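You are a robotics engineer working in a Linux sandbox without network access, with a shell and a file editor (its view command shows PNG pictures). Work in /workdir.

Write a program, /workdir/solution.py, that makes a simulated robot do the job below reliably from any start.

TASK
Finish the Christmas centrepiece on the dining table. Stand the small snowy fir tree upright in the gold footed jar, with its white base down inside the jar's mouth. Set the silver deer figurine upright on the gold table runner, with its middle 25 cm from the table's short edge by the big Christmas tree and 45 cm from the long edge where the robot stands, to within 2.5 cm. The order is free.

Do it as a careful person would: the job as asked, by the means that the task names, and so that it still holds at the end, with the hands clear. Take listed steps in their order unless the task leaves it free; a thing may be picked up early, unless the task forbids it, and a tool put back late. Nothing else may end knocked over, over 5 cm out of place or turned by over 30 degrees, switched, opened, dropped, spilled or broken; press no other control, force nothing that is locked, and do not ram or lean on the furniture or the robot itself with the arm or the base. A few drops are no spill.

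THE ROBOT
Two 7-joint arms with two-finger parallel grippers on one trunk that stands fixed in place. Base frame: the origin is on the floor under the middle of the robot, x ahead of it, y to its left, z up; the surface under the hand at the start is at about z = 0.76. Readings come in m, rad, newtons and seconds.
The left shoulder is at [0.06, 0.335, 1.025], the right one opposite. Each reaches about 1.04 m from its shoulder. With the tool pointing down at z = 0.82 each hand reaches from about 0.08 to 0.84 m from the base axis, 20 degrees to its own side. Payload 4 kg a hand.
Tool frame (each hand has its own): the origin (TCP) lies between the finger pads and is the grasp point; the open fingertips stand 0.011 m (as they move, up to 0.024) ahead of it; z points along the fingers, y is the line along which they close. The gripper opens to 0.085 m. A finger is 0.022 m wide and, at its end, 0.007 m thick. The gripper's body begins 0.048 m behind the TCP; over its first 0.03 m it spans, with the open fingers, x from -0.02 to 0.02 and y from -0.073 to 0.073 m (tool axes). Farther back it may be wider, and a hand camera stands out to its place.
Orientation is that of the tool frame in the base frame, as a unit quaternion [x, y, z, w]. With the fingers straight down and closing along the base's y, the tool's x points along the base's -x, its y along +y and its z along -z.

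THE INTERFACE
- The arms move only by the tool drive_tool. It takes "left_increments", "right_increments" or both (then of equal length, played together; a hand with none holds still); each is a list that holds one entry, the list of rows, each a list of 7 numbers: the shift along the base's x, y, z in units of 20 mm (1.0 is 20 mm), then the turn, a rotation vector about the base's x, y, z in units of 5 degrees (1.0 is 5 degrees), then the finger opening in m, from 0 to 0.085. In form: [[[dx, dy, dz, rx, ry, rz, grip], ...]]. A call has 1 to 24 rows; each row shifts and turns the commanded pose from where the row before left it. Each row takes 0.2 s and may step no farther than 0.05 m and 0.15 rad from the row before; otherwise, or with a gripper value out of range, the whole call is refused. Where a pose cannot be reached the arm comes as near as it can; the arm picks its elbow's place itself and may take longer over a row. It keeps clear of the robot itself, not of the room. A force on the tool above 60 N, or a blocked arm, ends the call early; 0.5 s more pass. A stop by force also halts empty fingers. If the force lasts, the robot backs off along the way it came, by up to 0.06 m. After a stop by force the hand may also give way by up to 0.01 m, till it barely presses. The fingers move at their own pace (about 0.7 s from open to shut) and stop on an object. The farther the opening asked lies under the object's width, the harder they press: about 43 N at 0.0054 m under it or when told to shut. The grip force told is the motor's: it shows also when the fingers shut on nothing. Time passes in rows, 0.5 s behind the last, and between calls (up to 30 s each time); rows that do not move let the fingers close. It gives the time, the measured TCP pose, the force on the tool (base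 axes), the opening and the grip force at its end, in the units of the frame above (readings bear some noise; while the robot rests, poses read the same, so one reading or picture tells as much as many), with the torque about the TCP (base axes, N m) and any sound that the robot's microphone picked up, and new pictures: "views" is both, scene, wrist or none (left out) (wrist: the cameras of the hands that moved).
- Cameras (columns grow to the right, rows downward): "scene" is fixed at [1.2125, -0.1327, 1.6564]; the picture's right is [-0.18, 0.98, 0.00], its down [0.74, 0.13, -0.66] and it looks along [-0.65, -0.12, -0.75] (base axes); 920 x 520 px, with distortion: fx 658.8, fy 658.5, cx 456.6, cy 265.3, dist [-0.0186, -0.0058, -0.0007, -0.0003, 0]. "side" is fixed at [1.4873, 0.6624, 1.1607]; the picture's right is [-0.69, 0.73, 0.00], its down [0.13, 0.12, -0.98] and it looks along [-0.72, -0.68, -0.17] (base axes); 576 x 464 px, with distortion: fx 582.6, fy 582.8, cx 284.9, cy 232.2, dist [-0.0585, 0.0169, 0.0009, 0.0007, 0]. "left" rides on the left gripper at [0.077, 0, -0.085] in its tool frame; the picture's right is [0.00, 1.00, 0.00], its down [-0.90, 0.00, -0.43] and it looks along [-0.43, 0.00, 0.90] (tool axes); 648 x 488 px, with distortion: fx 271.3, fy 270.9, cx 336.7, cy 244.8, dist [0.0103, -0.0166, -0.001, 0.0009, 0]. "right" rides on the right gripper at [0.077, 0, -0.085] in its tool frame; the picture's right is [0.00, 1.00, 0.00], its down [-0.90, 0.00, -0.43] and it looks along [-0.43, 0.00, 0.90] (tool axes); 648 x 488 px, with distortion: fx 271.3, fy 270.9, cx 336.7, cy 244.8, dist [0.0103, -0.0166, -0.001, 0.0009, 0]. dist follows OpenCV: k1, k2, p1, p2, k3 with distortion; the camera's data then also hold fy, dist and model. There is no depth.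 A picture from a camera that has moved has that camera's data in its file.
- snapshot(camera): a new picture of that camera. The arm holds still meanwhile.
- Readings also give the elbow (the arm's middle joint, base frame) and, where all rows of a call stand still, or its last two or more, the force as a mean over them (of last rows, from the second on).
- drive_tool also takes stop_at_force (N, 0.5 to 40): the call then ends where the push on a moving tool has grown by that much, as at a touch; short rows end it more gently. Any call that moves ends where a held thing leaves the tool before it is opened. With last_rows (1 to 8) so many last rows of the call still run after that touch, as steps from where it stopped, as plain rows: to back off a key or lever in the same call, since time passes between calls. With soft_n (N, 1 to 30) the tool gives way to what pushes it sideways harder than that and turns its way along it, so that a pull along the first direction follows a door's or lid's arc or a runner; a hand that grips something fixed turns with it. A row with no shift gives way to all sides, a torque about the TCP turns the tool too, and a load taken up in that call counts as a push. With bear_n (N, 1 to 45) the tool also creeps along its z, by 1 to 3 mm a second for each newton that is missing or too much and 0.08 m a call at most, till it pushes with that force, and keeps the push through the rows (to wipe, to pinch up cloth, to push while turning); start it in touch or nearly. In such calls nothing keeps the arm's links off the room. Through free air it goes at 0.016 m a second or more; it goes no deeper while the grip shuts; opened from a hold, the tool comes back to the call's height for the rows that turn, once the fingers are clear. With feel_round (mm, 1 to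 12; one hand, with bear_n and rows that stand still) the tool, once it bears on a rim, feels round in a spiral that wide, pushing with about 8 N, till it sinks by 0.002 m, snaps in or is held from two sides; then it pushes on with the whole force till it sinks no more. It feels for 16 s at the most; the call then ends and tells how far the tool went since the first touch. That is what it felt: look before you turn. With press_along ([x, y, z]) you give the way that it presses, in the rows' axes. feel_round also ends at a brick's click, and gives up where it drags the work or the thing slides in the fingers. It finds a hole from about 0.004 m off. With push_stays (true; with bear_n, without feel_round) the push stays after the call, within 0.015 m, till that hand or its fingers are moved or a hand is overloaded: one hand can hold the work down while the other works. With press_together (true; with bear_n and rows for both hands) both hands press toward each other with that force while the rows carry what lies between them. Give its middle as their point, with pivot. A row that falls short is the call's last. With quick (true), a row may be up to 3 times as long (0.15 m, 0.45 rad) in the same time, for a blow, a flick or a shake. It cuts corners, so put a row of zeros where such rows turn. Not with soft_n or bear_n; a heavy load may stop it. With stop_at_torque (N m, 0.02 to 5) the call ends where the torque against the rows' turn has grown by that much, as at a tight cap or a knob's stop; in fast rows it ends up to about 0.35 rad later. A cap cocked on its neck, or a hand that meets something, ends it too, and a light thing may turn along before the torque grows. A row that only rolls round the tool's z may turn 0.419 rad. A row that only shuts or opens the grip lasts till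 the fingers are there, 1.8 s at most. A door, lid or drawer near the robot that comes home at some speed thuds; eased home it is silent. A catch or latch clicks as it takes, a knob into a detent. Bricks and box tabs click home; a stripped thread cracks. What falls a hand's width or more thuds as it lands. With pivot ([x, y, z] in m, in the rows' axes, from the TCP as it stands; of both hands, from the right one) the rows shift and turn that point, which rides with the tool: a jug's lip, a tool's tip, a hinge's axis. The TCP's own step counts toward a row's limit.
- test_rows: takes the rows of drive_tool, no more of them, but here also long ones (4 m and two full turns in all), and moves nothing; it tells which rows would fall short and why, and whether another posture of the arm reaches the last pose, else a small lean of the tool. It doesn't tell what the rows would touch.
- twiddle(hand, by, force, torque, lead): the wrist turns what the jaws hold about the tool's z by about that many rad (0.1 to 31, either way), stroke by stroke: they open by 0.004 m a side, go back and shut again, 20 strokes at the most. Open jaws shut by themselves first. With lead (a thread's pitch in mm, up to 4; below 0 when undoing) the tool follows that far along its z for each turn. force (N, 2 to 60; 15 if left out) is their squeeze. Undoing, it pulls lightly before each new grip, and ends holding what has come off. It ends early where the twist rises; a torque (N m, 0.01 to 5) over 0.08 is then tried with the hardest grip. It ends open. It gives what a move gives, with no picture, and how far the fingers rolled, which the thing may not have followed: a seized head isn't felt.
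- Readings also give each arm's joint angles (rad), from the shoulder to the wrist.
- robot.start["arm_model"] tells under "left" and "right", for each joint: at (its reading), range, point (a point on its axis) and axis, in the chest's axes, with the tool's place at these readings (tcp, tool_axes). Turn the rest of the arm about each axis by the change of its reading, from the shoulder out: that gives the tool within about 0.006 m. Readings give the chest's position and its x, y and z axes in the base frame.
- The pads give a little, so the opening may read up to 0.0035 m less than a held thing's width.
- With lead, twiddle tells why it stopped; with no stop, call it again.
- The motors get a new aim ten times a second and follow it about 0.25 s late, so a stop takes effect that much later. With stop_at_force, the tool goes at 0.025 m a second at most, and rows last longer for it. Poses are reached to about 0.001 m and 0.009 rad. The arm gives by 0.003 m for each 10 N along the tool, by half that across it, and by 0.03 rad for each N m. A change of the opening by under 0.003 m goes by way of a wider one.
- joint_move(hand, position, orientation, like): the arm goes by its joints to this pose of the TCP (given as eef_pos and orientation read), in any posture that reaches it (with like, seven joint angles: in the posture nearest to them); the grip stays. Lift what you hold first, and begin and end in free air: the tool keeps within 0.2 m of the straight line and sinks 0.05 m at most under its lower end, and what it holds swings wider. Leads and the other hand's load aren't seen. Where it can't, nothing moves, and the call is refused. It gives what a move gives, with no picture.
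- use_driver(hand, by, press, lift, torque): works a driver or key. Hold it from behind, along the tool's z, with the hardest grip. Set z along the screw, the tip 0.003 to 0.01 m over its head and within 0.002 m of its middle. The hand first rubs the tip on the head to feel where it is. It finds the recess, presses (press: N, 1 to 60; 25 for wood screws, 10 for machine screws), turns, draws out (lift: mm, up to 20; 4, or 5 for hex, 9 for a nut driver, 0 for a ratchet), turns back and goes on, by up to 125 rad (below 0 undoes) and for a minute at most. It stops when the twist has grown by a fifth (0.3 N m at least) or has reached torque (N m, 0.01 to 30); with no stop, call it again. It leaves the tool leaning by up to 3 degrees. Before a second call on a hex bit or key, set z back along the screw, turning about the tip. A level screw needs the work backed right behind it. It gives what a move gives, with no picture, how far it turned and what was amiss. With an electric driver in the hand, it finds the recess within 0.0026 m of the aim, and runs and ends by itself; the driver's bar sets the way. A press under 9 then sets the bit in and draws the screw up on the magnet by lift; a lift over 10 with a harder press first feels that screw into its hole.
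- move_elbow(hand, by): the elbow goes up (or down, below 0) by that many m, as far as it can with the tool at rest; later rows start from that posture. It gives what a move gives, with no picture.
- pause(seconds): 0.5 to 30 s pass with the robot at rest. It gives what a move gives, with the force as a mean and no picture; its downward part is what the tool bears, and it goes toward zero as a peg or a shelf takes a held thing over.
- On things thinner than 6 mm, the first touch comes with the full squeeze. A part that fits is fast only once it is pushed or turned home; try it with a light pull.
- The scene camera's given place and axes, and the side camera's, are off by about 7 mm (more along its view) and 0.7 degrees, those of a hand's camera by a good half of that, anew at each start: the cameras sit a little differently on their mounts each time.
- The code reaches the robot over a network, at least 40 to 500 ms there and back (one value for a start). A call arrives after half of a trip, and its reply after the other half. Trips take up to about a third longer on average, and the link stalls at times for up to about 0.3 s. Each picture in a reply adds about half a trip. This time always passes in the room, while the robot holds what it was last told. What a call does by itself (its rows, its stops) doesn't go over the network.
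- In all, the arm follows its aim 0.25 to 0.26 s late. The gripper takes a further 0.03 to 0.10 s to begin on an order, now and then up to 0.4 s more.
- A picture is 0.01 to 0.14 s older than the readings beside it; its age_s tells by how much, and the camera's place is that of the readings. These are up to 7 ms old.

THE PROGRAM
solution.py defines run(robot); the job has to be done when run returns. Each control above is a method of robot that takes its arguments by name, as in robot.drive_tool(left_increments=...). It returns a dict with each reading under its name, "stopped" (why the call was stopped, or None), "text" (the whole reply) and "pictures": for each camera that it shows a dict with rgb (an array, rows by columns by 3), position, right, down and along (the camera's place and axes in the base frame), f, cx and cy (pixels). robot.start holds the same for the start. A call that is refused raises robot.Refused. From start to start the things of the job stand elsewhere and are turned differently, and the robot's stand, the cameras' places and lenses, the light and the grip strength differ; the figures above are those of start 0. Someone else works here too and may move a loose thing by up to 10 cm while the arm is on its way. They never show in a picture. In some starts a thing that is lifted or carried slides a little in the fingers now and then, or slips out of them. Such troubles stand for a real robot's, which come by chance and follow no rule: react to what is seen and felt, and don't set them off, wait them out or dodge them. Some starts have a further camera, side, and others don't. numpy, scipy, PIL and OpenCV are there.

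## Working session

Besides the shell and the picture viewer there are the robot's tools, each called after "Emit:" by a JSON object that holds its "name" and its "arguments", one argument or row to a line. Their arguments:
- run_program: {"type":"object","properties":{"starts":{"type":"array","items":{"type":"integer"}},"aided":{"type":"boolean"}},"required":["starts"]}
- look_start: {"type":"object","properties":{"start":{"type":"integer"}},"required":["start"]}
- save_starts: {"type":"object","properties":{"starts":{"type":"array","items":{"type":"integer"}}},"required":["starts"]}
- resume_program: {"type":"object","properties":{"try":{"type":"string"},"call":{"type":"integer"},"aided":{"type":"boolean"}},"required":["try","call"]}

Start 0 reads:
t: 0.0
left_eef_pos: [0.4351, 0.1496, 1.0994]
left_orientation: [0.0, 1.0, 0.0, 0.0]
left_ft_force: [0.9, -0.3, -0.4]
left_torque: [0.01, 0.04, 0.0]
left_finger_gap: 0.0852
left_grip_force: 0.0
left_joint angles: [0.073, 0.288, -0.517, 1.388, 0.141, 1.503, 2.559]
left_elbow: [0.1773, 0.3283, 1.4294]
right_eef_pos: [0.4584, -0.292, 1.0911]
right_orientation: [0.0, 1.0, 0.0, 0.001]
right_ft_force: [0.3, 0.9, 0.9]
right_torque: [-0.02, 0.0, -0.01]
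right_finger_gap: 0.0852
right_grip_force: 0.0
right_joint angles: [-0.744, 0.524, -1.388, 1.447, 0.513, 1.587, 2.532]
right_elbow: [0.2014, -0.4765, 1.3903]
chest position: [-0.0, 0.0, 1.0248]
chest axes: [[1.0, -0.0002, 0.0], [0.0002, 1.0, 0.0], [0.0, 0.0, 1.0]]
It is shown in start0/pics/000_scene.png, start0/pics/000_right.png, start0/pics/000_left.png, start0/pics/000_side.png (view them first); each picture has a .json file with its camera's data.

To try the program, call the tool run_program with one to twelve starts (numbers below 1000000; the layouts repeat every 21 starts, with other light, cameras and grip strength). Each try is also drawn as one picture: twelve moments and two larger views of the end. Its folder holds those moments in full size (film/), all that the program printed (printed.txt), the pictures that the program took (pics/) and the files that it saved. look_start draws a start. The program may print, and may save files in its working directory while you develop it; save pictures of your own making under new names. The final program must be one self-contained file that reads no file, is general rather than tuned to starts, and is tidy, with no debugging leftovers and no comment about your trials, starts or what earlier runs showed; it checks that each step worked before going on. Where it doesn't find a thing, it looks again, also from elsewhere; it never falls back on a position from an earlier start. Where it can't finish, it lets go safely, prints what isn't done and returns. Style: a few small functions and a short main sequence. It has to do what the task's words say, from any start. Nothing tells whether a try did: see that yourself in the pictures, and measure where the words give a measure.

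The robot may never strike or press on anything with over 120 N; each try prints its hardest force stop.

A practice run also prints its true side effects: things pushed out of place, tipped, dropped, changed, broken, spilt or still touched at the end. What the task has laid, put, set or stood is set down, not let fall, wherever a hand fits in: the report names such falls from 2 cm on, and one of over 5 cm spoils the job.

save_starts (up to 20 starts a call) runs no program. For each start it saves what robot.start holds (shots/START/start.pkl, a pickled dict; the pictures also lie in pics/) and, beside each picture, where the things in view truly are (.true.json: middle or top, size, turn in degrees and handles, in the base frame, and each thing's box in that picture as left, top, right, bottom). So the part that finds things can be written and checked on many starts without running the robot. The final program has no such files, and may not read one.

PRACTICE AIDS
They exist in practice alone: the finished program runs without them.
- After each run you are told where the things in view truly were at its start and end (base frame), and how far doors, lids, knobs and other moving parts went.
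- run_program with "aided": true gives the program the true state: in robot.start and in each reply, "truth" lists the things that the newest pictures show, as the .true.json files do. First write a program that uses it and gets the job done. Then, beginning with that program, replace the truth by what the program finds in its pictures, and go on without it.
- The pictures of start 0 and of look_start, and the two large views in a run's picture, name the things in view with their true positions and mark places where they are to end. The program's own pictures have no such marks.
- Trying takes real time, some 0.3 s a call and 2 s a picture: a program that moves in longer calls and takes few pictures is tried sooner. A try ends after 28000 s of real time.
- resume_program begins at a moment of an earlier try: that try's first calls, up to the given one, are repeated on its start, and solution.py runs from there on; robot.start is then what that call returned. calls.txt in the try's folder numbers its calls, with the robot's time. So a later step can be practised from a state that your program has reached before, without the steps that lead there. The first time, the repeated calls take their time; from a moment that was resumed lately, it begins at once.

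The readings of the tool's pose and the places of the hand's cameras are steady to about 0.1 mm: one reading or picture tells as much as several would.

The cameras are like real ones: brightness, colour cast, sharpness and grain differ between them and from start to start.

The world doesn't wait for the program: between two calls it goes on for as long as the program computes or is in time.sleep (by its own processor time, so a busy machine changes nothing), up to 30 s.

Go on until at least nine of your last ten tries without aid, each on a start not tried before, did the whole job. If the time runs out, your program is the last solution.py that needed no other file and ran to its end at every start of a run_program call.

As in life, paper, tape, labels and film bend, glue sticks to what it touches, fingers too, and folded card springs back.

```bash
cd /workdir; ls -laR . | head -50; cat start0/pics/*.json; nproc; python3 -c "import cv2,scipy,numpy;print(cv2.__version__,scipy.__version__,numpy.__version__)"
```

```text
.:
total 16
drwxr-xr-x  4 agent agent 4096 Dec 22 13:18 .
drwxr-xr-x 22 root  root  4096 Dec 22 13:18 ..
drwxr-xr-x  2 agent agent 4096 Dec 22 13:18 pics
drwxr-xr-x  3 agent agent 4096 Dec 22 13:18 start0

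./pics:
total 8
drwxr-xr-x 2 agent agent 4096 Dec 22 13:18 .
drwxr-xr-x 4 agent agent 4096 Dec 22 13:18 ..

./start0:
total 12
drwxr-xr-x 3 agent agent 4096 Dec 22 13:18 .
drwxr-xr-x 4 agent agent 4096 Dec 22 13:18 ..
drwxr-xr-x 2 agent agent 4096 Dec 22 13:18 pics

./start0/pics:
total 1896
drwxr-xr-x 2 agent agent   4096 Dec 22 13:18 .
drwxr-xr-x 3 agent agent   4096 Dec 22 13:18 ..
-rw-r--r-- 1 agent agent    272 Jan  1  1970 000_left.json
-rw-r--r-- 1 agent agent 442935 Jan  1  1970 000_left.png
-rw-r--r-- 1 agent agent    273 Jan  1  1970 000_right.json
-rw-r--r-- 1 agent agent 456554 Jan  1  1970 000_right.png
-rw-r--r-- 1 agent agent    279 Jan  1  1970 000_scene.json
-rw-r--r-- 1 agent agent 663063 Jan  1  1970 000_scene.png
-rw-r--r-- 1 agent agent    276 Jan  1  1970 000_side.json
-rw-r--r-- 1 agent agent 348104 Jan  1  1970 000_side.png
{"position": [0.3579, 0.1494, 1.184], "right": [0.0004, 1.0, 0.0004], "down": [0.9026, -0.0005, 0.4305], "along": [0.4305, 0.0002, -0.9026], "f": 271.3, "cx": 336.7, "cy": 244.8, "fy": 270.9, "dist": [0.0103, -0.0166, -0.001, 0.0009, 0], "model": "radial", "age_s": 0.019}{"position": [0.3814, -0.2922, 1.1763], "right": [0.001, 1.0, 0.0003], "down": [0.9023, -0.001, 0.4312], "along": [0.4312, -0.0001, -0.9023], "f": 271.3, "cx": 336.7, "cy": 244.8, "fy": 270.9, "dist": [0.0103, -0.0166, -0.001, 0.0009, 0], "model": "radial", "age_s": 0.039}{"position": [1.2125, -0.1327, 1.6564], "right": [-0.1754, 0.9845, 0.0], "down": [0.7408, 0.132, -0.6587], "along": [-0.6484, -0.1155, -0.7524], "f": 658.8, "cx": 456.6, "cy": 265.3, "fy": 658.5, "dist": [-0.0186, -0.0058, -0.0007, -0.0003, 0], "model": "radial", "age_s": 0.024}{"position": [1.4873, 0.6624, 1.1607], "right": [-0.6871, 0.7266, 0.0], "down": [0.1268, 0.1199, -0.9847], "along": [-0.7155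, -0.6765, -0.1744], "f": 582.6, "cx": 284.9, "cy": 232.2, "fy": 582.8, "dist": [-0.0585, 0.0169, 0.0009, 0.0007, 0], "model": "radial", "age_s": 0.045}2
4.12.0 1.16.1 2.3.5
```

View /workdir/start0/pics/000_scene.png

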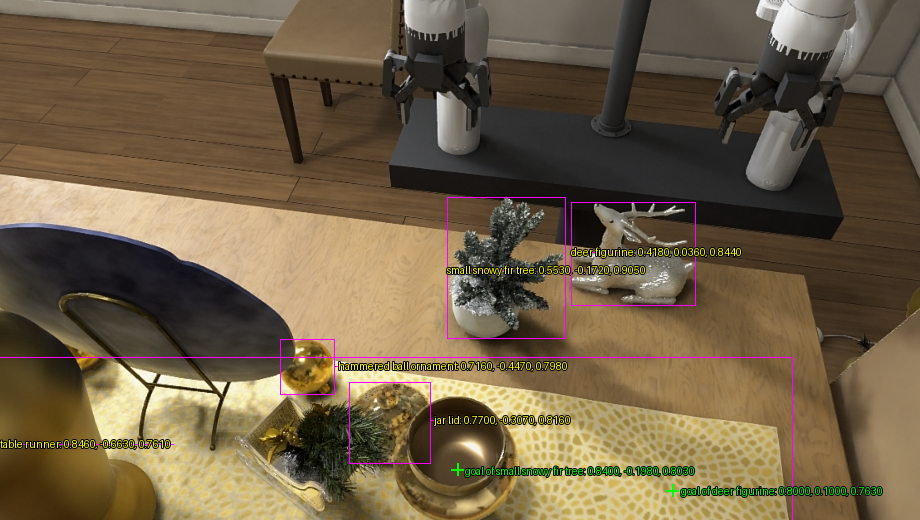

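View /workdir/start0/pics/000_right.png

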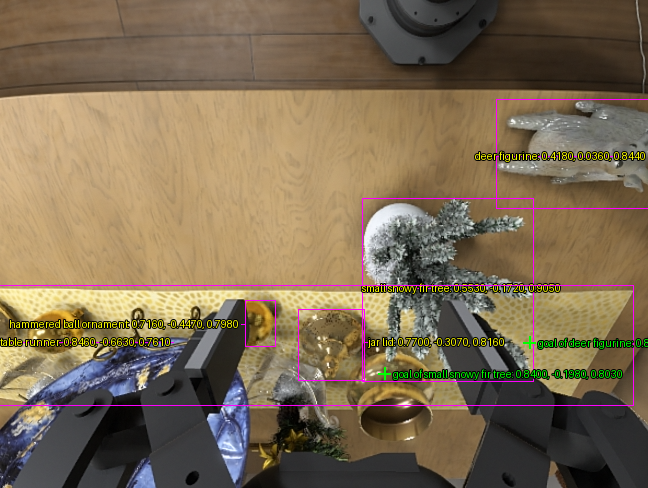

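View /workdir/start0/pics/000_left.png

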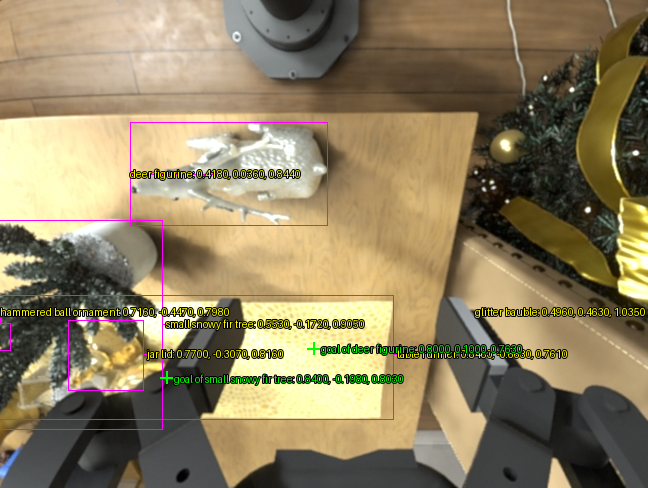

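View /workdir/start0/pics/000_side.png

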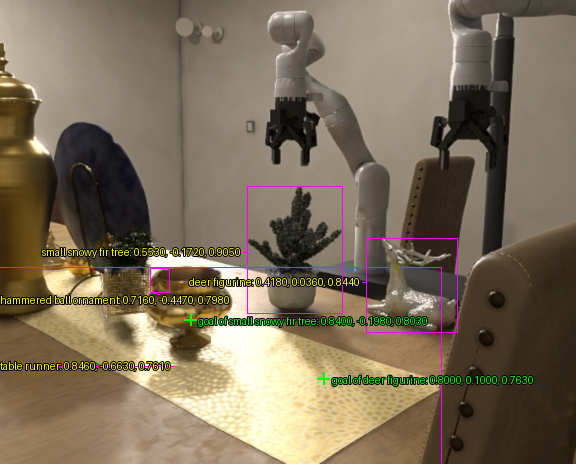

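Emit:
{"name": "save_starts", "arguments": {
  "starts": [0,1,2,3,4,5,6,7,8,9,10,11,12,13,14,15,16,17,18,19]
}}

```text
shots/0: start.pkl, pics/000_scene.true.json, pics/000_right.true.json, pics/000_left.true.json, pics/000_side.true.json
shots/1: start.pkl, pics/000_scene.true.json, pics/000_right.true.json, pics/000_left.true.json, pics/000_side.true.json
shots/2: start.pkl, pics/000_scene.true.json, pics/000_right.true.json, pics/000_left.true.json, pics/000_side.true.json
shots/3: start.pkl, pics/000_scene.true.json, pics/000_right.true.json, pics/000_left.true.json, pics/000_side.true.json
shots/4: start.pkl, pics/000_scene.true.json, pics/000_right.true.json, pics/000_left.true.json, pics/000_side.true.json
shots/5: start.pkl, pics/000_scene.true.json, pics/000_right.true.json, pics/000_left.true.json, pics/000_side.true.json
shots/6: start.pkl, pics/000_scene.true.json, pics/000_right.true.json, pics/000_left.true.json, pics/000_side.true.json
shots/7: start.pkl, pics/000_scene.true.json, pics/000_right.true.json, pics/000_left.true.json, pics/000_side.true.json
shots/8: start.pkl, pics/000_scene.true.json, pics/000_right.true.json, pics/000_left.true.json, pics/000_side.true.json
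shots/9: start.pkl, pics/000_scene.true.json, pics/000_right.true.json, pics/000_left.true.json, pics/000_side.true.json
shots/10: start.pkl, pics/000_scene.true.json, pics/000_right.true.json, pics/000_left.true.json, pics/000_side.true.json
shots/11: start.pkl, pics/000_scene.true.json, pics/000_right.true.json, pics/000_left.true.json, pics/000_side.true.json
shots/12: start.pkl, pics/000_scene.true.json, pics/000_right.true.json, pics/000_left.true.json, pics/000_side.true.json
shots/13: start.pkl, pics/000_scene.true.json, pics/000_right.true.json, pics/000_left.true.json, pics/000_side.true.json
shots/14: start.pkl, pics/000_scene.true.json, pics/000_right.true.json, pics/000_left.true.json, pics/000_side.true.json
shots/15: start.pkl, pics/000_scene.true.json, pics/000_right.true.json, pics/000_left.true.json, pics/000_side.true.json
shots/16: start.pkl, pics/000_scene.true.json, pics/000_right.true.json, pics/000_left.true.json, pics/000_side.true.json
shots/17: start.pkl, pics/000_scene.true.json, pics/000_right.true.json, pics/000_left.true.json, pics/000_side.true.json
shots/18: start.pkl, pics/000_scene.true.json, pics/000_right.true.json, pics/000_left.true.json, pics/000_side.true.json
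shots/19: start.pkl, pics/000_scene.true.json, pics/000_right.true.json, pics/000_left.true.json, pics/000_side.true.json
```

```bash
cd /workdir; ls -R shots | head -40; cat shots/0/pics/*scene*.true.json; free -g; pip list 2>/dev/null
```

```text
shots:
0
1
10
11
12
13
14
15
16
17
18
19
2
3
4
5
6
7
8
9

shots/0:
pics
start.pkl

shots/0/pics:
000_left.json
000_left.png
000_left.true.json
000_right.json
000_right.png
000_right.true.json
000_scene.json
000_scene.png
000_scene.true.json
000_side.json
000_side.png
000_side.true.json

{"time_s": 0.0, "things": [{"name": "small snowy fir tree", "centre": [0.553, -0.172, 0.905], "size": [0.172, 0.217, 0.29], "yaw": -90.0, "tilt": 0, "foot_top_z": [0.76, 1.05], "box": [447, 197, 565, 338]}, {"name": "jar", "top": [0.84, -0.198, 0.803], "size": [0.073, 0.073], "yaw": -90.0}, {"name": "deer figurine", "centre": [0.418, 0.036, 0.844], "size": [0.2, 0.11, 0.167], "yaw": -90.0, "tilt": 0, "foot_top_z": [0.76, 0.927], "box": [571, 202, 695, 305]}, {"name": "table runner", "centre": [0.846, -0.663, 0.761], "corners": [[1.017, -1.579, 0.761], [1.017, 0.252, 0.761], [0.673, 0.255, 0.761], [0.672, -1.577, 0.761]], "top_z": 0.761, "own_corners": [[0.673, 0.255, 0.761], [0.672, -1.577, 0.761], [1.017, -1.579, 0.761], [1.017, 0.252, 0.761]], "lies_open": 1.0, "box": [-17, 357, 792, 532]}, {"name": "glitter bauble", "centre": [0.496, 0.463, 1.035], "size": [0.072, 0.072, 0.116], "yaw": -11.0, "tilt": 0, "foot_top_z": [0.977, 1.093]}, {"name": "hammered ball ornament", "centre": [0.716, -0.447, 0.798], "size": [0.08, 0.08, 0.09], "yaw": -120.0, "tilt": 133, "foot_top_z": [0.738, 0.858], "box": [280, 339, 334, 394]}, {"name": "jar lid", "centre": [0.77, -0.307, 0.816], "size": [0.129, 0.129, 0.107], "yaw": -50.0, "tilt": 0, "foot_top_z": [0.762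, 0.869], "box": [349, 382, 430, 463]}]}               total        used        free      shared  buff/cache   available
Mem:               3           0           3           0           0           3
Swap:              0           0           0
```

Emit:
{"name": "save_starts", "arguments": {
  "starts": [20,21,22,23,24,25,26,27,28,29,30,31,32,33,34,35,36,37,38,39]
}}

```text
shots/20: start.pkl, pics/000_scene.true.json, pics/000_right.true.json, pics/000_left.true.json, pics/000_side.true.json
shots/21: start.pkl, pics/000_scene.true.json, pics/000_right.true.json, pics/000_left.true.json, pics/000_side.true.json
shots/22: start.pkl, pics/000_scene.true.json, pics/000_right.true.json, pics/000_left.true.json, pics/000_side.true.json
shots/23: start.pkl, pics/000_scene.true.json, pics/000_right.true.json, pics/000_left.true.json, pics/000_side.true.json
shots/24: start.pkl, pics/000_scene.true.json, pics/000_right.true.json, pics/000_left.true.json, pics/000_side.true.json
shots/25: start.pkl, pics/000_scene.true.json, pics/000_right.true.json, pics/000_left.true.json, pics/000_side.true.json
shots/26: start.pkl, pics/000_scene.true.json, pics/000_right.true.json, pics/000_left.true.json, pics/000_side.true.json
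shots/27: start.pkl, pics/000_scene.true.json, pics/000_right.true.json, pics/000_left.true.json, pics/000_side.true.json
shots/28: start.pkl, pics/000_scene.true.json, pics/000_right.true.json, pics/000_left.true.json, pics/000_side.true.json
shots/29: start.pkl, pics/000_scene.true.json, pics/000_right.true.json, pics/000_left.true.json, pics/000_side.true.json
shots/30: start.pkl, pics/000_scene.true.json, pics/000_right.true.json, pics/000_left.true.json, pics/000_side.true.json
shots/31: start.pkl, pics/000_scene.true.json, pics/000_right.true.json, pics/000_left.true.json, pics/000_side.true.json
shots/32: start.pkl, pics/000_scene.true.json, pics/000_right.true.json, pics/000_left.true.json, pics/000_side.true.json
shots/33: start.pkl, pics/000_scene.true.json, pics/000_right.true.json, pics/000_left.true.json, pics/000_side.true.json
shots/34: start.pkl, pics/000_scene.true.json, pics/000_right.true.json, pics/000_left.true.json, pics/000_side.true.json
shots/35: start.pkl, pics/000_scene.true.json, pics/000_right.true.json, pics/000_left.true.json, pics/000_side.true.json
shots/36: start.pkl, pics/000_scene.true.json, pics/000_right.true.json, pics/000_left.true.json, pics/000_side.true.json
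shots/37: start.pkl, pics/000_scene.true.json, pics/000_right.true.json, pics/000_left.true.json, pics/000_side.true.json
shots/38: start.pkl, pics/000_scene.true.json, pics/000_right.true.json, pics/000_left.true.json, pics/000_side.true.json
shots/39: start.pkl, pics/000_scene.true.json, pics/000_right.true.json, pics/000_left.true.json, pics/000_side.true.json
```

```bash
cd /workdir; cat > ex.py <<'E'
import json,pickle,glob,numpy as np
for s in range(40):
    d=pickle.load(open(f'shots/{s}/start.pkl','rb'))
    T={}
    for f in glob.glob(f'shots/{s}/pics/*.true.json'):
        for t in json.load(open(f))['things']: T[t['name']]=t
    if s==0:
        print(d.keys()); print({k:v for k,v in d.items() if k!='pictures'}); print({k:v for k,v in d['pictures']['left'].items() if k!='rgb'}); print(T.keys())
    tr=T['small snowy fir tree'];de=T['deer figurine'];j=T['jar'];r=T['table runner']
    print(s,'tree',tr['centre'][:2],tr['yaw'],tr['foot_top_z'],'deer',de['centre'][:2],de['yaw'],'jar',j['top'],j['yaw'],'run',r['own_corners'][0][:2],r['own_corners'][3][:2],'lid',T['jar lid']['centre'][:2],'side' in d['pictures'])
for s in range(40):
    d=pickle.load(open(f'shots/{s}/start.pkl','rb'))
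    print(s,d['left_eef_pos'],d['right_eef_pos'],[(k,np.round(v['position'],2).tolist(),v['rgb'].shape[:2],v['f']) for k,v in d['pictures'].items() if k!='right'])
E
python3 ex.py
```

```text
dict_keys(['stopped', 'text', 't', 'left_eef_pos', 'left_orientation', 'left_ft_force', 'left_torque', 'left_finger_gap', 'left_grip_force', 'left_joint angles', 'left_elbow', 'right_eef_pos', 'right_orientation', 'right_ft_force', 'right_torque', 'right_finger_gap', 'right_grip_force', 'right_joint angles', 'right_elbow', 'chest position', 'chest axes', 'pictures', 'arm_model'])
{'stopped': None, 'text': 't: 0.0\nleft_eef_pos: [0.4351, 0.1496, 1.0994]\nleft_orientation: [0.0, 1.0, 0.0, 0.0]\nleft_ft_force: [0.9, -0.3, -0.4]\nleft_torque: [0.01, 0.04, 0.0]\nleft_finger_gap: 0.0852\nleft_grip_force: 0.0\nleft_joint angles: [0.073, 0.288, -0.517, 1.388, 0.141, 1.503, 2.559]\nleft_elbow: [0.1773, 0.3283, 1.4294]\nright_eef_pos: [0.4584, -0.292, 1.0911]\nright_orientation: [0.0, 1.0, 0.0, 0.001]\nright_ft_force: [0.3, 0.9, 0.9]\nright_torque: [-0.02, 0.0, -0.01]\nright_finger_gap: 0.0852\nright_grip_force: 0.0\nright_joint angles: [-0.744, 0.524, -1.388, 1.447, 0.513, 1.587, 2.532]\nright_elbow: [0.2014, -0.4765, 1.3903]\nchest position: [-0.0, 0.0, 1.0248]\nchest axes: [[1.0, -0.0002, 0.0], [0.0002, 1.0, 0.0], [0.0, 0.0, 1.0]]', 't': 0.0, 'left_eef_pos': [0.4351, 0.1496, 1.0994], 'left_orientation': [0.0, 1.0, 0.0, 0.0], 'left_ft_force': [0.9, -0.3, -0.4], 'left_torque': [0.01, 0.04, 0.0], 'left_finger_gap': 0.0852, 'left_grip_force': 0.0, 'left_joint angles': [0.073, 0.288, -0.517, 1.388, 0.141, 1.503, 2.559], 'left_elbow': [0.1773, 0.3283, 1.4294], 'right_eef_pos': [0.4584, -0.292, 1.0911], 'right_orientation': [0.0, 1.0, 0.0, 0.001], 'right_ft_force': [0.3, 0.9, 0.9], 'right_torque':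 [-0.02, 0.0, -0.01], 'right_finger_gap': 0.0852, 'right_grip_force': 0.0, 'right_joint angles': [-0.744, 0.524, -1.388, 1.447, 0.513, 1.587, 2.532], 'right_elbow': [0.2014, -0.4765, 1.3903], 'chest position': [-0.0, 0.0, 1.0248], 'chest axes': [[1.0, -0.0002, 0.0], [0.0002, 1.0, 0.0], [0.0, 0.0, 1.0]], 'arm_model': {'left': {'at': [0.07348, 0.28798, -0.51732, 1.38789, 0.1412, 1.50238, 2.559], 'range': [[-3.05433, 3.05433], [-2.19911, 2.19911], [-3.05433, 3.05433], [0.03491, 2.53073], [-3.05433, 3.05433], [-2.04204, 2.04204], [-3.05433, 3.05433]], 'point': [[0.06, 0.33, -0.1284], [0.0604, 0.3354, 0.0], [0.1204, 0.3373, 0.2017], [0.1766, 0.3276, 0.4043], [0.3468, 0.2079, 0.391], [0.4349, 0.1496, 0.3838], [0.4348, 0.1494, 0.2163]], 'axis': [[0.0, 0.0, -1.0], [0.0735, 0.9973, 0.0], [0.2832, -0.0209, 0.9588], [0.5368, 0.8319, -0.1404], [0.833, -0.5491, -0.0683], [0.5504, 0.8349, 0.0], [0.0, 0.0, -1.0]], 'slides': [False, False, False, False, False, False, False], 'tcp': [0.4348, 0.1494, 0.0743], 'tool_axes': [[-1.0, 0.0003, 0.0], [0.0003, 1.0, 0.0], [0.0, 0.0, -1.0]]}, 'right': {'at': [-0.74334, 0.52308, -1.38771, 1.44775, 0.514, 1.58616, 2.53317], 'range': [[-3.05433, 3.05433], [-2.19911, 2.19911], [-3.05433, 3.05433], [0.03491, 2.53073], [-3.05433, 3.05433], [-2.04204, 2.04204], [-3.05433, 3.05433]], 'point': [[0.06, -0.33, -0.1284], [0.0564, -0.334, 0.0], [0.1294, -0.4098, 0.1823], [0.2036, -0.4763, 0.3676], [0.3714, -0.3528, 0.3741], [0.4583, -0.2922, 0.3758], [0.4583, -0.292, 0.2084]], 'axis': [[0.0, 0.0, 1.0], [0.6767, 0.7362, 0.0], [-0.3677, 0.338, -0.8663], [-0.5039, 0.7105, 0.4911], [-0.8208, -0.571, -0.016], [-0.5711, 0.8209, -0.0005], [-0.0009, 0.0, 1.0]], 'slides': [False, False, False, False, False, False, False], 'tcp': [0.4585, -0.292, 0.0663], 'tool_axes': [[-1.0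, 0.0006, -0.0009], [0.0006, 1.0, 0.0], [0.0009, 0.0, -1.0]]}}}
{'position': array([0.3579, 0.1494, 1.184 ]), 'right': array([4.e-04, 1.e+00, 4.e-04]), 'down': array([ 9.026e-01, -5.000e-04,  4.305e-01]), 'along': array([ 4.305e-01,  2.000e-04, -9.026e-01]), 'f': 271.3, 'cx': 336.7, 'cy': 244.8, 'fy': 270.9, 'dist': array([ 0.0103, -0.0166, -0.001 ,  0.0009,  0.    ]), 'model': 'radial', 'age_s': 0.019}
dict_keys(['small snowy fir tree', 'jar', 'deer figurine', 'table runner', 'glitter bauble', 'hammered ball ornament', 'jar lid'])
0 tree [0.553, -0.172] -90.0 [0.76, 1.05] deer [0.418, 0.036] -90.0 jar [0.84, -0.198, 0.803] -90.0 run [0.673, 0.255] [1.017, 0.252] lid [0.77, -0.307] TrueTraceback (most recent call last):
  File "/workdir/ex.py", line 9, in <module>
    tr=T['small snowy fir tree'];de=T['deer figurine'];j=T['jar'];r=T['table runner']
                                                         ~^^^^^^^
KeyError: 'jar'
```

```bash
cd /workdir; cat > ex.py <<'E'
import json,pickle,glob,numpy as np
names=set()
for s in range(40):
    d=pickle.load(open(f'shots/{s}/start.pkl','rb'))
    T={}
    for f in glob.glob(f'shots/{s}/pics/*.true.json'):
        for t in json.load(open(f))['things']: T[t['name']]=t
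    names|=set(T)
    tr=T['small snowy fir tree'];de=T['deer figurine'];j=T.get('jar',{});r=T['table runner']
    print(s,'tree',tr['centre'][:2],tr['yaw'],tr['foot_top_z'],'deer',de['centre'][:2],de['yaw'],'jar',j.get('top'),j.get('yaw'),'run',r['own_corners'][0][:2],r['own_corners'][3][:2],'lid',T.get('jar lid',{}).get('centre'),'side' in d['pictures'])
print(names)
for s in range(40):
    d=pickle.load(open(f'shots/{s}/start.pkl','rb'))
    print(s,d['left_eef_pos'],d['right_eef_pos'],[(k,np.round(v['position'],2).tolist(),v['rgb'].shape[:2],v['f']) for k,v in d['pictures'].items() if k!='right'])
E
python3 ex.py
```

```text
0 tree [0.553, -0.172] -90.0 [0.76, 1.05] deer [0.418, 0.036] -90.0 jar [0.84, -0.198, 0.803] -90.0 run [0.673, 0.255] [1.017, 0.252] lid [0.77, -0.307, 0.816] True
1 tree [0.453, -0.172] -90.0 [0.76, 1.05] deer [0.309, 0.179] -90.0 jar None None run [0.572, 0.255] [0.917, 0.252] lid [0.67, -0.307, 0.816] True
2 tree [0.553, -0.122] -90.0 [0.76, 1.05] deer [0.469, 0.164] -90.0 jar None None run [0.673, 0.305] [1.017, 0.302] lid [0.77, -0.257, 0.816] True
3 tree [0.503, -0.172] -90.0 [0.76, 1.05] deer [0.355, 0.128] -90.0 jar [0.79, -0.198, 0.803] -90.0 run [0.623, 0.255] [0.967, 0.252] lid [0.72, -0.307, 0.816] True
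4 tree [0.464, -0.173] 1.0 [0.76, 1.05] deer [0.408, 0.204] -90.0 jar [0.79, -0.148, 0.803] -90.0 run [0.623, 0.305] [0.967, 0.302] lid [0.72, -0.257, 0.816] True
5 tree [0.39, -0.24] 85.0 [0.76, 1.05] deer [0.411, 0.18] -90.0 jar [0.79, -0.198, 0.803] -90.0 run [0.623, 0.255] [0.967, 0.252] lid [0.72, -0.307, 0.816] True
6 tree [0.342, -0.176] 175.0 [0.76, 1.05] deer [0.308, 0.136] -90.0 jar None None run [0.573, 0.305] [0.917, 0.302] lid [0.67, -0.257, 0.816] True
7 tree [0.503, -0.072] -90.0 [0.76, 1.05] deer [0.348, 0.153] -90.0 jar [0.79, -0.098, 0.803] -90.0 run [0.623, 0.355] [0.967, 0.352] lid [0.72, -0.207, 0.816] True
8 tree [0.407, -0.196] 103.0 [0.76, 1.05] deer [0.324, 0.108] -90.0 jar None None run [0.572, 0.305] [0.917, 0.302] lid [0.67, -0.257, 0.816] True
9 tree [0.478, -0.232] -176.0 [0.76, 1.05] deer [0.392, 0.143] -90.0 jar None None run [0.623, 0.255] [0.967, 0.252] lid None True
10 tree [0.421, -0.178] 74.0 [0.76, 1.05] deer [0.373, 0.056] -90.0 jar [0.79, -0.148, 0.803] -90.0 run [0.622, 0.305] [0.967, 0.302] lid [0.72, -0.257, 0.816] True
11 tree [0.502, -0.173] -90.0 [0.759, 1.051] deer [0.367, 0.028] -90.0 jar [0.79, -0.198, 0.803] -90.0 run [0.623, 0.255] [0.967, 0.252] lid [0.72, -0.307, 0.816] True
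12 tree [0.453, -0.172] -90.0 [0.76, 1.05] deer [0.289, 0.131] -90.0 jar [0.74, -0.198, 0.803] -90.0 run [0.573, 0.255] [0.917, 0.252] lid [0.67, -0.307, 0.816] True
13 tree [0.402, -0.206] 87.0 [0.76, 1.05] deer [0.402, 0.197] -90.0 jar [0.79, -0.148, 0.803] -90.0 run [0.622, 0.305] [0.967, 0.302] lid [0.72, -0.257, 0.816] True
14 tree [0.453, -0.172] -90.0 [0.76, 1.05] deer [0.339, 0.091] -90.0 jar [0.74, -0.198, 0.803] -90.0 run [0.573, 0.255] [0.917, 0.252] lid [0.67, -0.307, 0.816] True
15 tree [0.471, -0.126] 76.0 [0.76, 1.05] deer [0.377, 0.283] -90.0 jar [0.79, -0.098, 0.803] -90.0 run [0.623, 0.355] [0.967, 0.352] lid [0.72, -0.207, 0.816] True
16 tree [0.43, -0.18] 71.0 [0.76, 1.05] deer [0.342, 0.17] -90.0 jar [0.79, -0.148, 0.803] -90.0 run [0.623, 0.305] [0.967, 0.302] lid [0.72, -0.257, 0.816] True
17 tree [0.469, -0.217] -84.0 [0.76, 1.05] deer [0.451, 0.02] -90.0 jar [0.84, -0.198, 0.803] -90.0 run [0.673, 0.255] [1.017, 0.252] lid [0.77, -0.307, 0.816] True
18 tree [0.553, -0.122] -90.0 [0.76, 1.05] deer [0.432, 0.222] -90.0 jar None None run [0.673, 0.305] [1.017, 0.302] lid [0.77, -0.257, 0.816] True
19 tree [0.421, -0.25] 89.0 [0.76, 1.05] deer [0.358, 0.027] -90.0 jar None None run [0.623, 0.255] [0.967, 0.252] lid [0.72, -0.307, 0.816] True
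20 tree [0.466, -0.181] 74.0 [0.76, 1.05] deer [0.402, 0.142] -90.0 jar [0.84, -0.148, 0.803] -90.0 run [0.673, 0.305] [1.017, 0.302] lid None True
21 tree [0.553, -0.172] -90.0 [0.76, 1.05] deer [0.418, 0.036] -90.0 jar [0.84, -0.198, 0.803] -90.0 run [0.673, 0.255] [1.017, 0.252] lid None True
22 tree [0.453, -0.172] -90.0 [0.76, 1.05] deer [0.309, 0.179] -90.0 jar [0.74, -0.198, 0.803] -90.0 run [0.572, 0.255] [0.917, 0.252] lid [0.67, -0.307, 0.816] True
23 tree [0.553, -0.122] -90.0 [0.76, 1.05] deer [0.469, 0.164] -90.0 jar [0.84, -0.148, 0.803] -90.0 run [0.673, 0.305] [1.017, 0.302] lid [0.77, -0.257, 0.816] True
24 tree [0.503, -0.172] -90.0 [0.76, 1.05] deer [0.355, 0.128] -90.0 jar None None run [0.623, 0.255] [0.967, 0.252] lid [0.72, -0.307, 0.816] True
25 tree [0.464, -0.173] 1.0 [0.76, 1.05] deer [0.408, 0.204] -90.0 jar None None run [0.623, 0.305] [0.967, 0.302] lid [0.72, -0.257, 0.816] True
26 tree [0.39, -0.24] 85.0 [0.76, 1.05] deer [0.411, 0.18] -90.0 jar [0.79, -0.198, 0.803] -90.0 run [0.623, 0.255] [0.967, 0.252] lid [0.72, -0.307, 0.816] True
27 tree [0.342, -0.176] 175.0 [0.76, 1.05] deer [0.308, 0.136] -90.0 jar None None run [0.573, 0.305] [0.917, 0.302] lid [0.67, -0.257, 0.816] True
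28 tree [0.503, -0.072] -90.0 [0.76, 1.05] deer [0.348, 0.153] -90.0 jar [0.79, -0.098, 0.803] -90.0 run [0.622, 0.355] [0.967, 0.352] lid [0.72, -0.207, 0.816] True
29 tree [0.407, -0.196] 103.0 [0.76, 1.05] deer [0.324, 0.108] -90.0 jar None None run [0.573, 0.305] [0.917, 0.302] lid [0.67, -0.257, 0.816] True
30 tree [0.478, -0.232] -176.0 [0.76, 1.05] deer [0.392, 0.143] -90.0 jar [0.79, -0.198, 0.803] -90.0 run [0.623, 0.255] [0.967, 0.252] lid None True
31 tree [0.421, -0.178] 74.0 [0.76, 1.05] deer [0.373, 0.056] -90.0 jar [0.79, -0.148, 0.803] -90.0 run [0.623, 0.305] [0.967, 0.302] lid [0.72, -0.257, 0.816] True
32 tree [0.503, -0.172] -90.0 [0.76, 1.05] deer [0.367, 0.028] -90.0 jar [0.79, -0.198, 0.803] -90.0 run [0.623, 0.255] [0.967, 0.252] lid [0.72, -0.307, 0.816] True
33 tree [0.453, -0.172] -90.0 [0.76, 1.05] deer [0.289, 0.131] -90.0 jar [0.74, -0.198, 0.803] -90.0 run [0.573, 0.255] [0.917, 0.252] lid [0.67, -0.307, 0.816] True
34 tree [0.402, -0.206] 87.0 [0.76, 1.05] deer [0.402, 0.197] -90.0 jar None None run [0.623, 0.305] [0.967, 0.302] lid [0.72, -0.257, 0.816] True
35 tree [0.453, -0.172] -90.0 [0.76, 1.05] deer [0.339, 0.091] -90.0 jar None None run [0.573, 0.255] [0.917, 0.252] lid [0.67, -0.307, 0.816] True
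36 tree [0.471, -0.126] 76.0 [0.76, 1.05] deer [0.377, 0.283] -90.0 jar None None run [0.623, 0.355] [0.967, 0.352] lid [0.72, -0.207, 0.816] True
37 tree [0.43, -0.18] 71.0 [0.76, 1.05] deer [0.342, 0.17] -90.0 jar [0.79, -0.148, 0.803] -90.0 run [0.623, 0.305] [0.967, 0.302] lid [0.72, -0.257, 0.816] True
38 tree [0.469, -0.217] -84.0 [0.76, 1.05] deer [0.451, 0.02] -90.0 jar [0.84, -0.198, 0.803] -90.0 run [0.673, 0.255] [1.017, 0.252] lid [0.77, -0.307, 0.816] True
39 tree [0.553, -0.122] -90.0 [0.76, 1.05] deer [0.432, 0.222] -90.0 jar [0.84, -0.148, 0.803] -90.0 run [0.673, 0.305] [1.017, 0.302] lid None True
{'plate easel', 'deer figurine', 'pine sprig', 'tuft of snow batting', 'table runner', 'hammered ball ornament', 'bauble', 'jar', 'marbled platter', 'jar lid', 'footed jar', 'small snowy fir tree', 'toy sleigh', 'glitter bauble'}
0 [0.4351, 0.1496, 1.0994] [0.4584, -0.292, 1.0911] [('scene', [1.21, -0.13, 1.66], (520, 920), 658.8), ('left', [0.36, 0.15, 1.18], (488, 648), 271.3), ('side', [1.49, 0.66, 1.16], (464, 576), 582.6)]
1 [0.4434, 0.1222, 1.0682] [0.4283, -0.1671, 1.0688] [('scene', [1.49, 0.14, 1.77], (520, 920), 692.4), ('left', [0.37, 0.12, 1.15], (488, 648), 271.3), ('side', [1.42, -0.39, 1.2], (464, 576), 583.8)]
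2 [0.5053, 0.2001, 1.0262] [0.5008, -0.2119, 1.0472] [('scene', [1.66, 0.09, 1.67], (520, 920), 692.4), ('left', [0.43, 0.2, 1.11], (488, 648), 271.3), ('side', [-0.09, -1.34, 1.23], (464, 576), 583.8)]
3 [0.5063, 0.1974, 1.0259] [0.4263, -0.1725, 1.0732] [('scene', [1.41, 0.07, 1.91], (520, 920), 692.4), ('left', [0.43, 0.2, 1.11], (488, 648), 271.3), ('side', [1.44, -0.42, 1.22], (464, 576), 583.8)]
4 [0.426, 0.1731, 1.0787] [0.5184, -0.163, 1.0289] [('scene', [1.16, 0.11, 1.67], (520, 920), 692.4), ('left', [0.35, 0.17, 1.16], (488, 648), 271.3), ('side', [-0.07, -1.33, 1.38], (464, 576), 583.8)]
5 [0.4317, 0.1578, 1.0788] [0.4818, -0.2516, 1.0677] [('scene', [1.07, 0.4, 2.06], (520, 920), 692.4), ('left', [0.36, 0.16, 1.16], (488, 648), 271.3), ('side', [0.09, 0.72, 1.23], (464, 576), 583.8)]
6 [0.419, 0.1891, 1.0762] [0.4765, -0.2611, 1.0286] [('scene', [1.17, 0.17, 1.52], (520, 920), 664.9), ('left', [0.34, 0.19, 1.16], (488, 648), 271.3), ('side', [1.19, 0.85, 1.36], (464, 576), 576.2)]
7 [0.4601, 0.2892, 1.0654] [0.5252, -0.1394, 1.0259] [('scene', [1.18, -0.16, 1.66], (520, 920), 582.8), ('left', [0.38, 0.29, 1.15], (488, 648), 271.3), ('side', [0.86, -1.36, 1.4], (464, 576), 583.8)]
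8 [0.4339, 0.1522, 1.0829] [0.4325, -0.1561, 1.0671] [('scene', [0.63, 0.51, 1.61], (520, 920), 680.5), ('left', [0.36, 0.15, 1.17], (488, 648), 271.3), ('side', [1.96, 0.52, 1.34], (464, 576), 583.8)]
9 [0.4296, 0.1637, 1.0551] [0.4269, -0.1712, 1.1221] [('scene', [1.38, -0.23, 1.43], (520, 920), 692.4), ('left', [0.35, 0.16, 1.14], (488, 648), 271.3), ('side', [1.65, 0.49, 1.14], (464, 576), 554.3)]
10 [0.5067, 0.1965, 1.0408] [0.4138, -0.2008, 1.0838] [('scene', [1.19, -0.1, 1.62], (520, 920), 659.6), ('left', [0.43, 0.2, 1.13], (488, 648), 271.3), ('side', [0.16, -1.12, 1.19], (464, 576), 456.4)]
11 [0.4311, 0.1596, 1.0751] [0.4956, -0.2242, 1.0316] [('scene', [1.09, -0.31, 1.73], (520, 920), 518.3), ('left', [0.35, 0.16, 1.16], (488, 648), 271.3), ('side', [-0.19, -1.77, 1.49], (464, 576), 583.8)]
12 [0.43, 0.1629, 1.0699] [0.3925, -0.2404, 1.1177] [('scene', [1.15, -0.31, 1.66], (520, 920), 547.9), ('left', [0.35, 0.16, 1.15], (488, 648), 271.3), ('side', [1.72, -0.47, 1.29], (464, 576), 583.8)]
13 [0.5085, 0.1916, 1.0135] [0.5068, -0.1962, 1.026] [('scene', [1.14, -0.05, 1.73], (520, 920), 661.9), ('left', [0.43, 0.19, 1.1], (488, 648), 271.3), ('side', [-0.1, -0.95, 1.19], (464, 576), 415.2)]
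14 [0.4419, 0.127, 1.0761] [0.4683, -0.2762, 1.023] [('scene', [1.06, -0.29, 1.73], (520, 920), 543.8), ('left', [0.37, 0.13, 1.16], (488, 648), 271.3), ('side', [1.64, -0.6, 1.43], (464, 576), 583.8)]
15 [0.4627, 0.2857, 1.0434] [0.4401, -0.133, 1.1224] [('scene', [1.38, -0.1, 2.01], (520, 920), 692.4), ('left', [0.39, 0.29, 1.13], (488, 648), 271.3), ('side', [0.1, -1.02, 1.22], (464, 576), 506.6)]
16 [0.4267, 0.171, 1.1101] [0.4239, -0.1787, 1.0992] [('scene', [1.19, -0.24, 1.67], (520, 920), 560.6), ('left', [0.35, 0.17, 1.2], (488, 648), 271.3), ('side', [0.13, 0.75, 1.26], (464, 576), 566.4)]
17 [0.5224, 0.1503, 1.0201] [0.5378, -0.3225, 1.0294] [('scene', [1.07, 0.06, 1.73], (520, 920), 602.8), ('left', [0.45, 0.15, 1.11], (488, 648), 271.3), ('side', [1.45, 0.71, 1.18], (464, 576), 583.8)]
18 [0.4726, 0.268, 1.0801] [0.5225, -0.1483, 1.0301] [('scene', [1.59, 0.12, 1.79], (520, 920), 692.4), ('left', [0.39, 0.27, 1.16], (488, 648), 271.3), ('side', [1.53, -0.03, 1.17], (464, 576), 420.5)]
19 [0.4458, 0.1108, 1.1084] [0.4752, -0.2636, 1.0394] [('scene', [0.66, 0.49, 1.6], (520, 920), 692.4), ('left', [0.37, 0.11, 1.19], (488, 648), 271.3), ('side', [1.42, -0.17, 1.25], (464, 576), 413.2)]
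20 [0.4313, 0.1585, 1.0972] [0.4248, -0.1758, 1.123] [('scene', [1.22, 0.01, 1.64], (520, 920), 659.5), ('left', [0.35, 0.16, 1.18], (488, 648), 271.3), ('side', [-1.29, -1.5, 1.28], (464, 576), 583.8)]
21 [0.5271, 0.1316, 1.0166] [0.3948, -0.2365, 1.1172] [('scene', [1.28, -0.08, 1.57], (520, 920), 692.4), ('left', [0.45, 0.13, 1.1], (488, 648), 271.3), ('side', [1.43, 0.72, 1.17], (464, 576), 583.8)]
22 [0.508, 0.1934, 1.0162] [0.4062, -0.2163, 1.1069] [('scene', [1.02, -0.11, 1.8], (520, 920), 677.3), ('left', [0.43, 0.19, 1.1], (488, 648), 271.3), ('side', [1.39, -0.5, 1.21], (464, 576), 583.8)]
23 [0.4286, 0.1669, 1.0653] [0.4889, -0.2374, 1.0354] [('scene', [1.23, -0.17, 1.68], (520, 920), 650.0), ('left', [0.35, 0.17, 1.15], (488, 648), 271.3), ('side', [1.56, 0.7, 1.14], (464, 576), 580.5)]
24 [0.445, 0.116, 1.0362] [0.4899, -0.2357, 1.0488] [('scene', [1.24, 0.12, 1.54], (520, 920), 692.4), ('left', [0.37, 0.12, 1.12], (488, 648), 271.3), ('side', [0.84, -1.12, 1.27], (464, 576), 467.5)]
25 [0.5132, 0.1797, 1.0204] [0.4387, -0.1377, 1.0811] [('scene', [1.63, 0.0, 1.69], (520, 920), 692.4), ('left', [0.44, 0.18, 1.11], (488, 648), 271.3), ('side', [1.75, 0.34, 1.2], (464, 576), 554.2)]
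26 [0.4306, 0.1611, 1.0557] [0.4735, -0.2666, 1.0358] [('scene', [0.89, 0.29, 1.77], (520, 920), 636.0), ('left', [0.35, 0.16, 1.14], (488, 648), 271.3), ('side', [1.5, -0.07, 1.1], (464, 576), 412.1)]
27 [0.4269, 0.1708, 1.1169] [0.4145, -0.1995, 1.1213] [('scene', [1.19, 0.1, 1.53], (520, 920), 673.5), ('left', [0.35, 0.17, 1.2], (488, 648), 271.3), ('side', [1.84, 0.81, 1.21], (464, 576), 583.8)]
28 [0.497, 0.2197, 1.0351] [0.4392, -0.1362, 1.0525] [('scene', [1.06, -0.25, 1.75], (520, 920), 468.1), ('left', [0.42, 0.22, 1.12], (488, 648), 271.3), ('side', [1.36, 0.12, 1.29], (464, 576), 440.5)]
29 [0.4284, 0.1671, 1.0633] [0.4275, -0.1692, 1.0627] [('scene', [0.84, -0.84, 1.59], (520, 920), 449.4), ('left', [0.35, 0.17, 1.15], (488, 648), 271.3), ('side', [-0.37, -1.7, 1.37], (464, 576), 583.8)]
30 [0.4249, 0.1762, 1.1146] [0.4207, -0.1855, 1.1229] [('scene', [0.83, 0.37, 1.71], (520, 920), 668.2), ('left', [0.35, 0.18, 1.2], (488, 648), 271.3), ('side', [1.45, 0.09, 1.11], (464, 576), 412.9)]
31 [0.4335, 0.1533, 1.1049] [0.4886, -0.2384, 1.0438] [('scene', [1.15, 0.21, 2.03], (520, 920), 692.4), ('left', [0.36, 0.15, 1.19], (488, 648), 271.3), ('side', [1.22, 0.86, 1.26], (464, 576), 583.8)]
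32 [0.4371, 0.1423, 1.0613] [0.4673, -0.2771, 1.0439] [('scene', [1.22, -0.17, 1.61], (520, 920), 663.5), ('left', [0.36, 0.14, 1.15], (488, 648), 271.3), ('side', [1.12, 0.49, 1.09], (464, 576), 445.2)]
33 [0.4268, 0.1715, 1.0999] [0.41, -0.2085, 1.1006] [('scene', [1.01, -0.36, 1.77], (520, 920), 468.0), ('left', [0.35, 0.17, 1.19], (488, 648), 271.3), ('side', [1.27, 0.18, 1.36], (464, 576), 425.5)]
34 [0.4162, 0.1954, 1.0859] [0.5001, -0.2122, 1.014] [('scene', [0.94, -0.78, 1.62], (520, 920), 449.9), ('left', [0.34, 0.2, 1.17], (488, 648), 271.3), ('side', [0.02, 0.71, 1.18], (464, 576), 583.8)]
35 [0.5003, 0.2121, 1.0533] [0.4878, -0.2401, 1.0237] [('scene', [1.47, 0.16, 1.74], (520, 920), 692.4), ('left', [0.42, 0.21, 1.14], (488, 648), 271.3), ('side', [1.3, 0.78, 1.22], (464, 576), 578.7)]
36 [0.4876, 0.2401, 1.0331] [0.5296, -0.1217, 1.0351] [('scene', [1.07, -0.98, 1.84], (520, 920), 646.1), ('left', [0.41, 0.24, 1.12], (488, 648), 271.3), ('side', [1.22, 0.63, 1.11], (464, 576), 432.8)]
37 [0.4125, 0.2034, 1.0932] [0.4059, -0.2162, 1.102] [('scene', [1.15, 0.01, 1.68], (520, 920), 668.4), ('left', [0.34, 0.2, 1.18], (488, 648), 271.3), ('side', [0.81, -1.05, 1.33], (464, 576), 435.5)]
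38 [0.4452, 0.1154, 1.1176] [0.4542, -0.2984, 1.0851] [('scene', [1.21, -0.16, 1.67], (520, 920), 662.5), ('left', [0.37, 0.12, 1.2], (488, 648), 271.3), ('side', [1.76, -0.59, 1.39], (464, 576), 583.8)]
39 [0.4707, 0.2715, 1.0614] [0.4415, -0.1285, 1.0797] [('scene', [1.19, -0.24, 1.74], (520, 920), 557.7), ('left', [0.39, 0.27, 1.15], (488, 648), 271.3), ('side', [0.15, 0.79, 1.18], (464, 576), 566.2)]
```

```bash
cd /workdir; cat > mont.py <<'E'
import sys,cv2,numpy as np
def mont(files,out,cols,scale=1.0,labels=None):
    ims=[]
    for i,f in enumerate(files):
        im=cv2.imread(f) if isinstance(f,str) else f.copy()
        im=cv2.resize(im,None,fx=scale,fy=scale,interpolation=cv2.INTER_AREA if scale<1 else cv2.INTER_CUBIC)
        lab=labels[i] if labels else (f[-28:] if isinstance(f,str) else str(i))
        cv2.putText(im,str(lab),(3,14),0,0.45,(0,255,0),1); ims.append(im)
    h=max(i.shape[0] for i in ims);w=max(i.shape[1] for i in ims)
    rows=(len(ims)+cols-1)//cols
    M=np.zeros((rows*h,cols*w,3),np.uint8)
    for k,im in enumerate(ims): M[k//cols*h:k//cols*h+im.shape[0],k%cols*w:k%cols*w+im.shape[1]]=im
    cv2.imwrite(out,M)
if __name__=='__main__':
    mont(sys.argv[4:],sys.argv[1],int(sys.argv[2]),float(sys.argv[3]))
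E
mkdir -p v; python3 mont.py v/a.png 3 0.66 shots/{1,2,5,8,9,15,19,29,36}/pics/000_scene.png;python3 mont.py v/b.png 3 1 shots/{1,5,10,16,26,32}/pics/000_side.png; python3 - <<'E'
import json,glob
T={}
for f in sorted(glob.glob('shots/1/pics/*.true.json')):
    for t in json.load(open(f))['things']: T[t['name']]=t
for t in T.values(): print(t)
for f in sorted(glob.glob('shots/*/pics/*.true.json')):
    for t in json.load(open(f))['things']:
        if t['name'] not in T: T[t['name']]=t; print(f,t)
E
```

```text
{'name': 'small snowy fir tree', 'centre': [0.453, -0.172, 0.905], 'size': [0.172, 0.217, 0.29], 'yaw': -90.0, 'tilt': 0, 'foot_top_z': [0.76, 1.05], 'box': [144, 143, 242, 307]}
{'name': 'deer figurine', 'centre': [0.309, 0.179, 0.844], 'size': [0.2, 0.11, 0.167], 'yaw': -90.0, 'tilt': 0, 'foot_top_z': [0.76, 0.927], 'box': [289, 181, 376, 261]}
{'name': 'table runner', 'centre': [0.746, -0.663, 0.761], 'corners': [[0.917, -1.579, 0.761], [0.917, 0.252, 0.761], [0.572, 0.255, 0.761], [0.572, -1.576, 0.761]], 'top_z': 0.761, 'own_corners': [[0.572, 0.255, 0.761], [0.572, -1.576, 0.761], [0.917, -1.579, 0.761], [0.917, 0.252, 0.761]], 'lies_open': 1.0, 'box': [-11, 288, 579, 468]}
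{'name': 'glitter bauble', 'centre': [0.396, 0.463, 1.035], 'size': [0.072, 0.072, 0.116], 'yaw': -11.0, 'tilt': 0, 'foot_top_z': [0.977, 1.093], 'box': [456, 101, 484, 154]}
{'name': 'jar lid', 'centre': [0.67, -0.307, 0.816], 'size': [0.129, 0.129, 0.107], 'yaw': -50.0, 'tilt': 0, 'foot_top_z': [0.762, 0.869], 'box': [126, 300, 185, 393]}
{'name': 'footed jar', 'centre': [0.74, -0.198, 0.829], 'size': [0.163, 0.163, 0.133], 'yaw': -90.0, 'tilt': 0, 'foot_top_z': [0.762, 0.895], 'box': [165, 274, 289, 398]}
{'name': 'pine sprig', 'centre': [0.781, -0.353, 0.913], 'size': [0.158, 0.11, 0.13], 'yaw': -115.0, 'tilt': 1, 'foot_top_z': [0.846, 0.979], 'box': [37, 246, 190, 377]}
{'name': 'hammered ball ornament', 'centre': [0.616, -0.447, 0.798], 'size': [0.08, 0.08, 0.09], 'yaw': -120.0, 'tilt': 133, 'foot_top_z': [0.738, 0.858], 'box': [-1, 317, 61, 363]}
shots/0/pics/000_left.true.json {'name': 'jar', 'top': [0.84, -0.198, 0.803], 'size': [0.073, 0.073], 'yaw': -90.0}
shots/11/pics/000_left.true.json {'name': 'tuft of snow batting', 'centre': [0.816, -0.382, 0.823], 'corners': [[0.853, -0.378, 0.834], [0.802, -0.346, 0.826], [0.777, -0.394, 0.824], [0.83, -0.417, 0.822]], 'top_z': 0.85, 'box': [25, 369, 53, 407]}
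shots/11/pics/000_left.true.json {'name': 'toy sleigh', 'centre': [0.807, -0.399, 0.831], 'size': [0.2, 0.1, 0.138], 'yaw': -115.0, 'tilt': 0, 'foot_top_z': [0.762, 0.9], 'box': [-15, 329, 90, 419]}
shots/13/pics/000_left.true.json {'name': 'marbled platter', 'centre': [0.754, -0.559, 0.986], 'size': [0.394, 0.394, 0.027], 'yaw': -87.0, 'tilt': 80, 'foot_top_z': [0.79, 1.183]}
shots/14/pics/000_left.true.json {'name': 'plate easel', 'centre': [0.677, -0.61, 0.925], 'size': [0.198, 0.161, 0.33], 'yaw': -87.0, 'tilt': 0, 'foot_top_z': [0.76, 1.09], 'box': [-61, 290, 1, 331]}
shots/15/pics/000_left.true.json {'name': 'bauble', 'centre': [0.344, 0.661, 0.912], 'size': [0.066, 0.066, 0.11], 'yaw': -28.0, 'tilt': 0, 'foot_top_z': [0.857, 0.967], 'box': [714, 70, 732, 119]}
```

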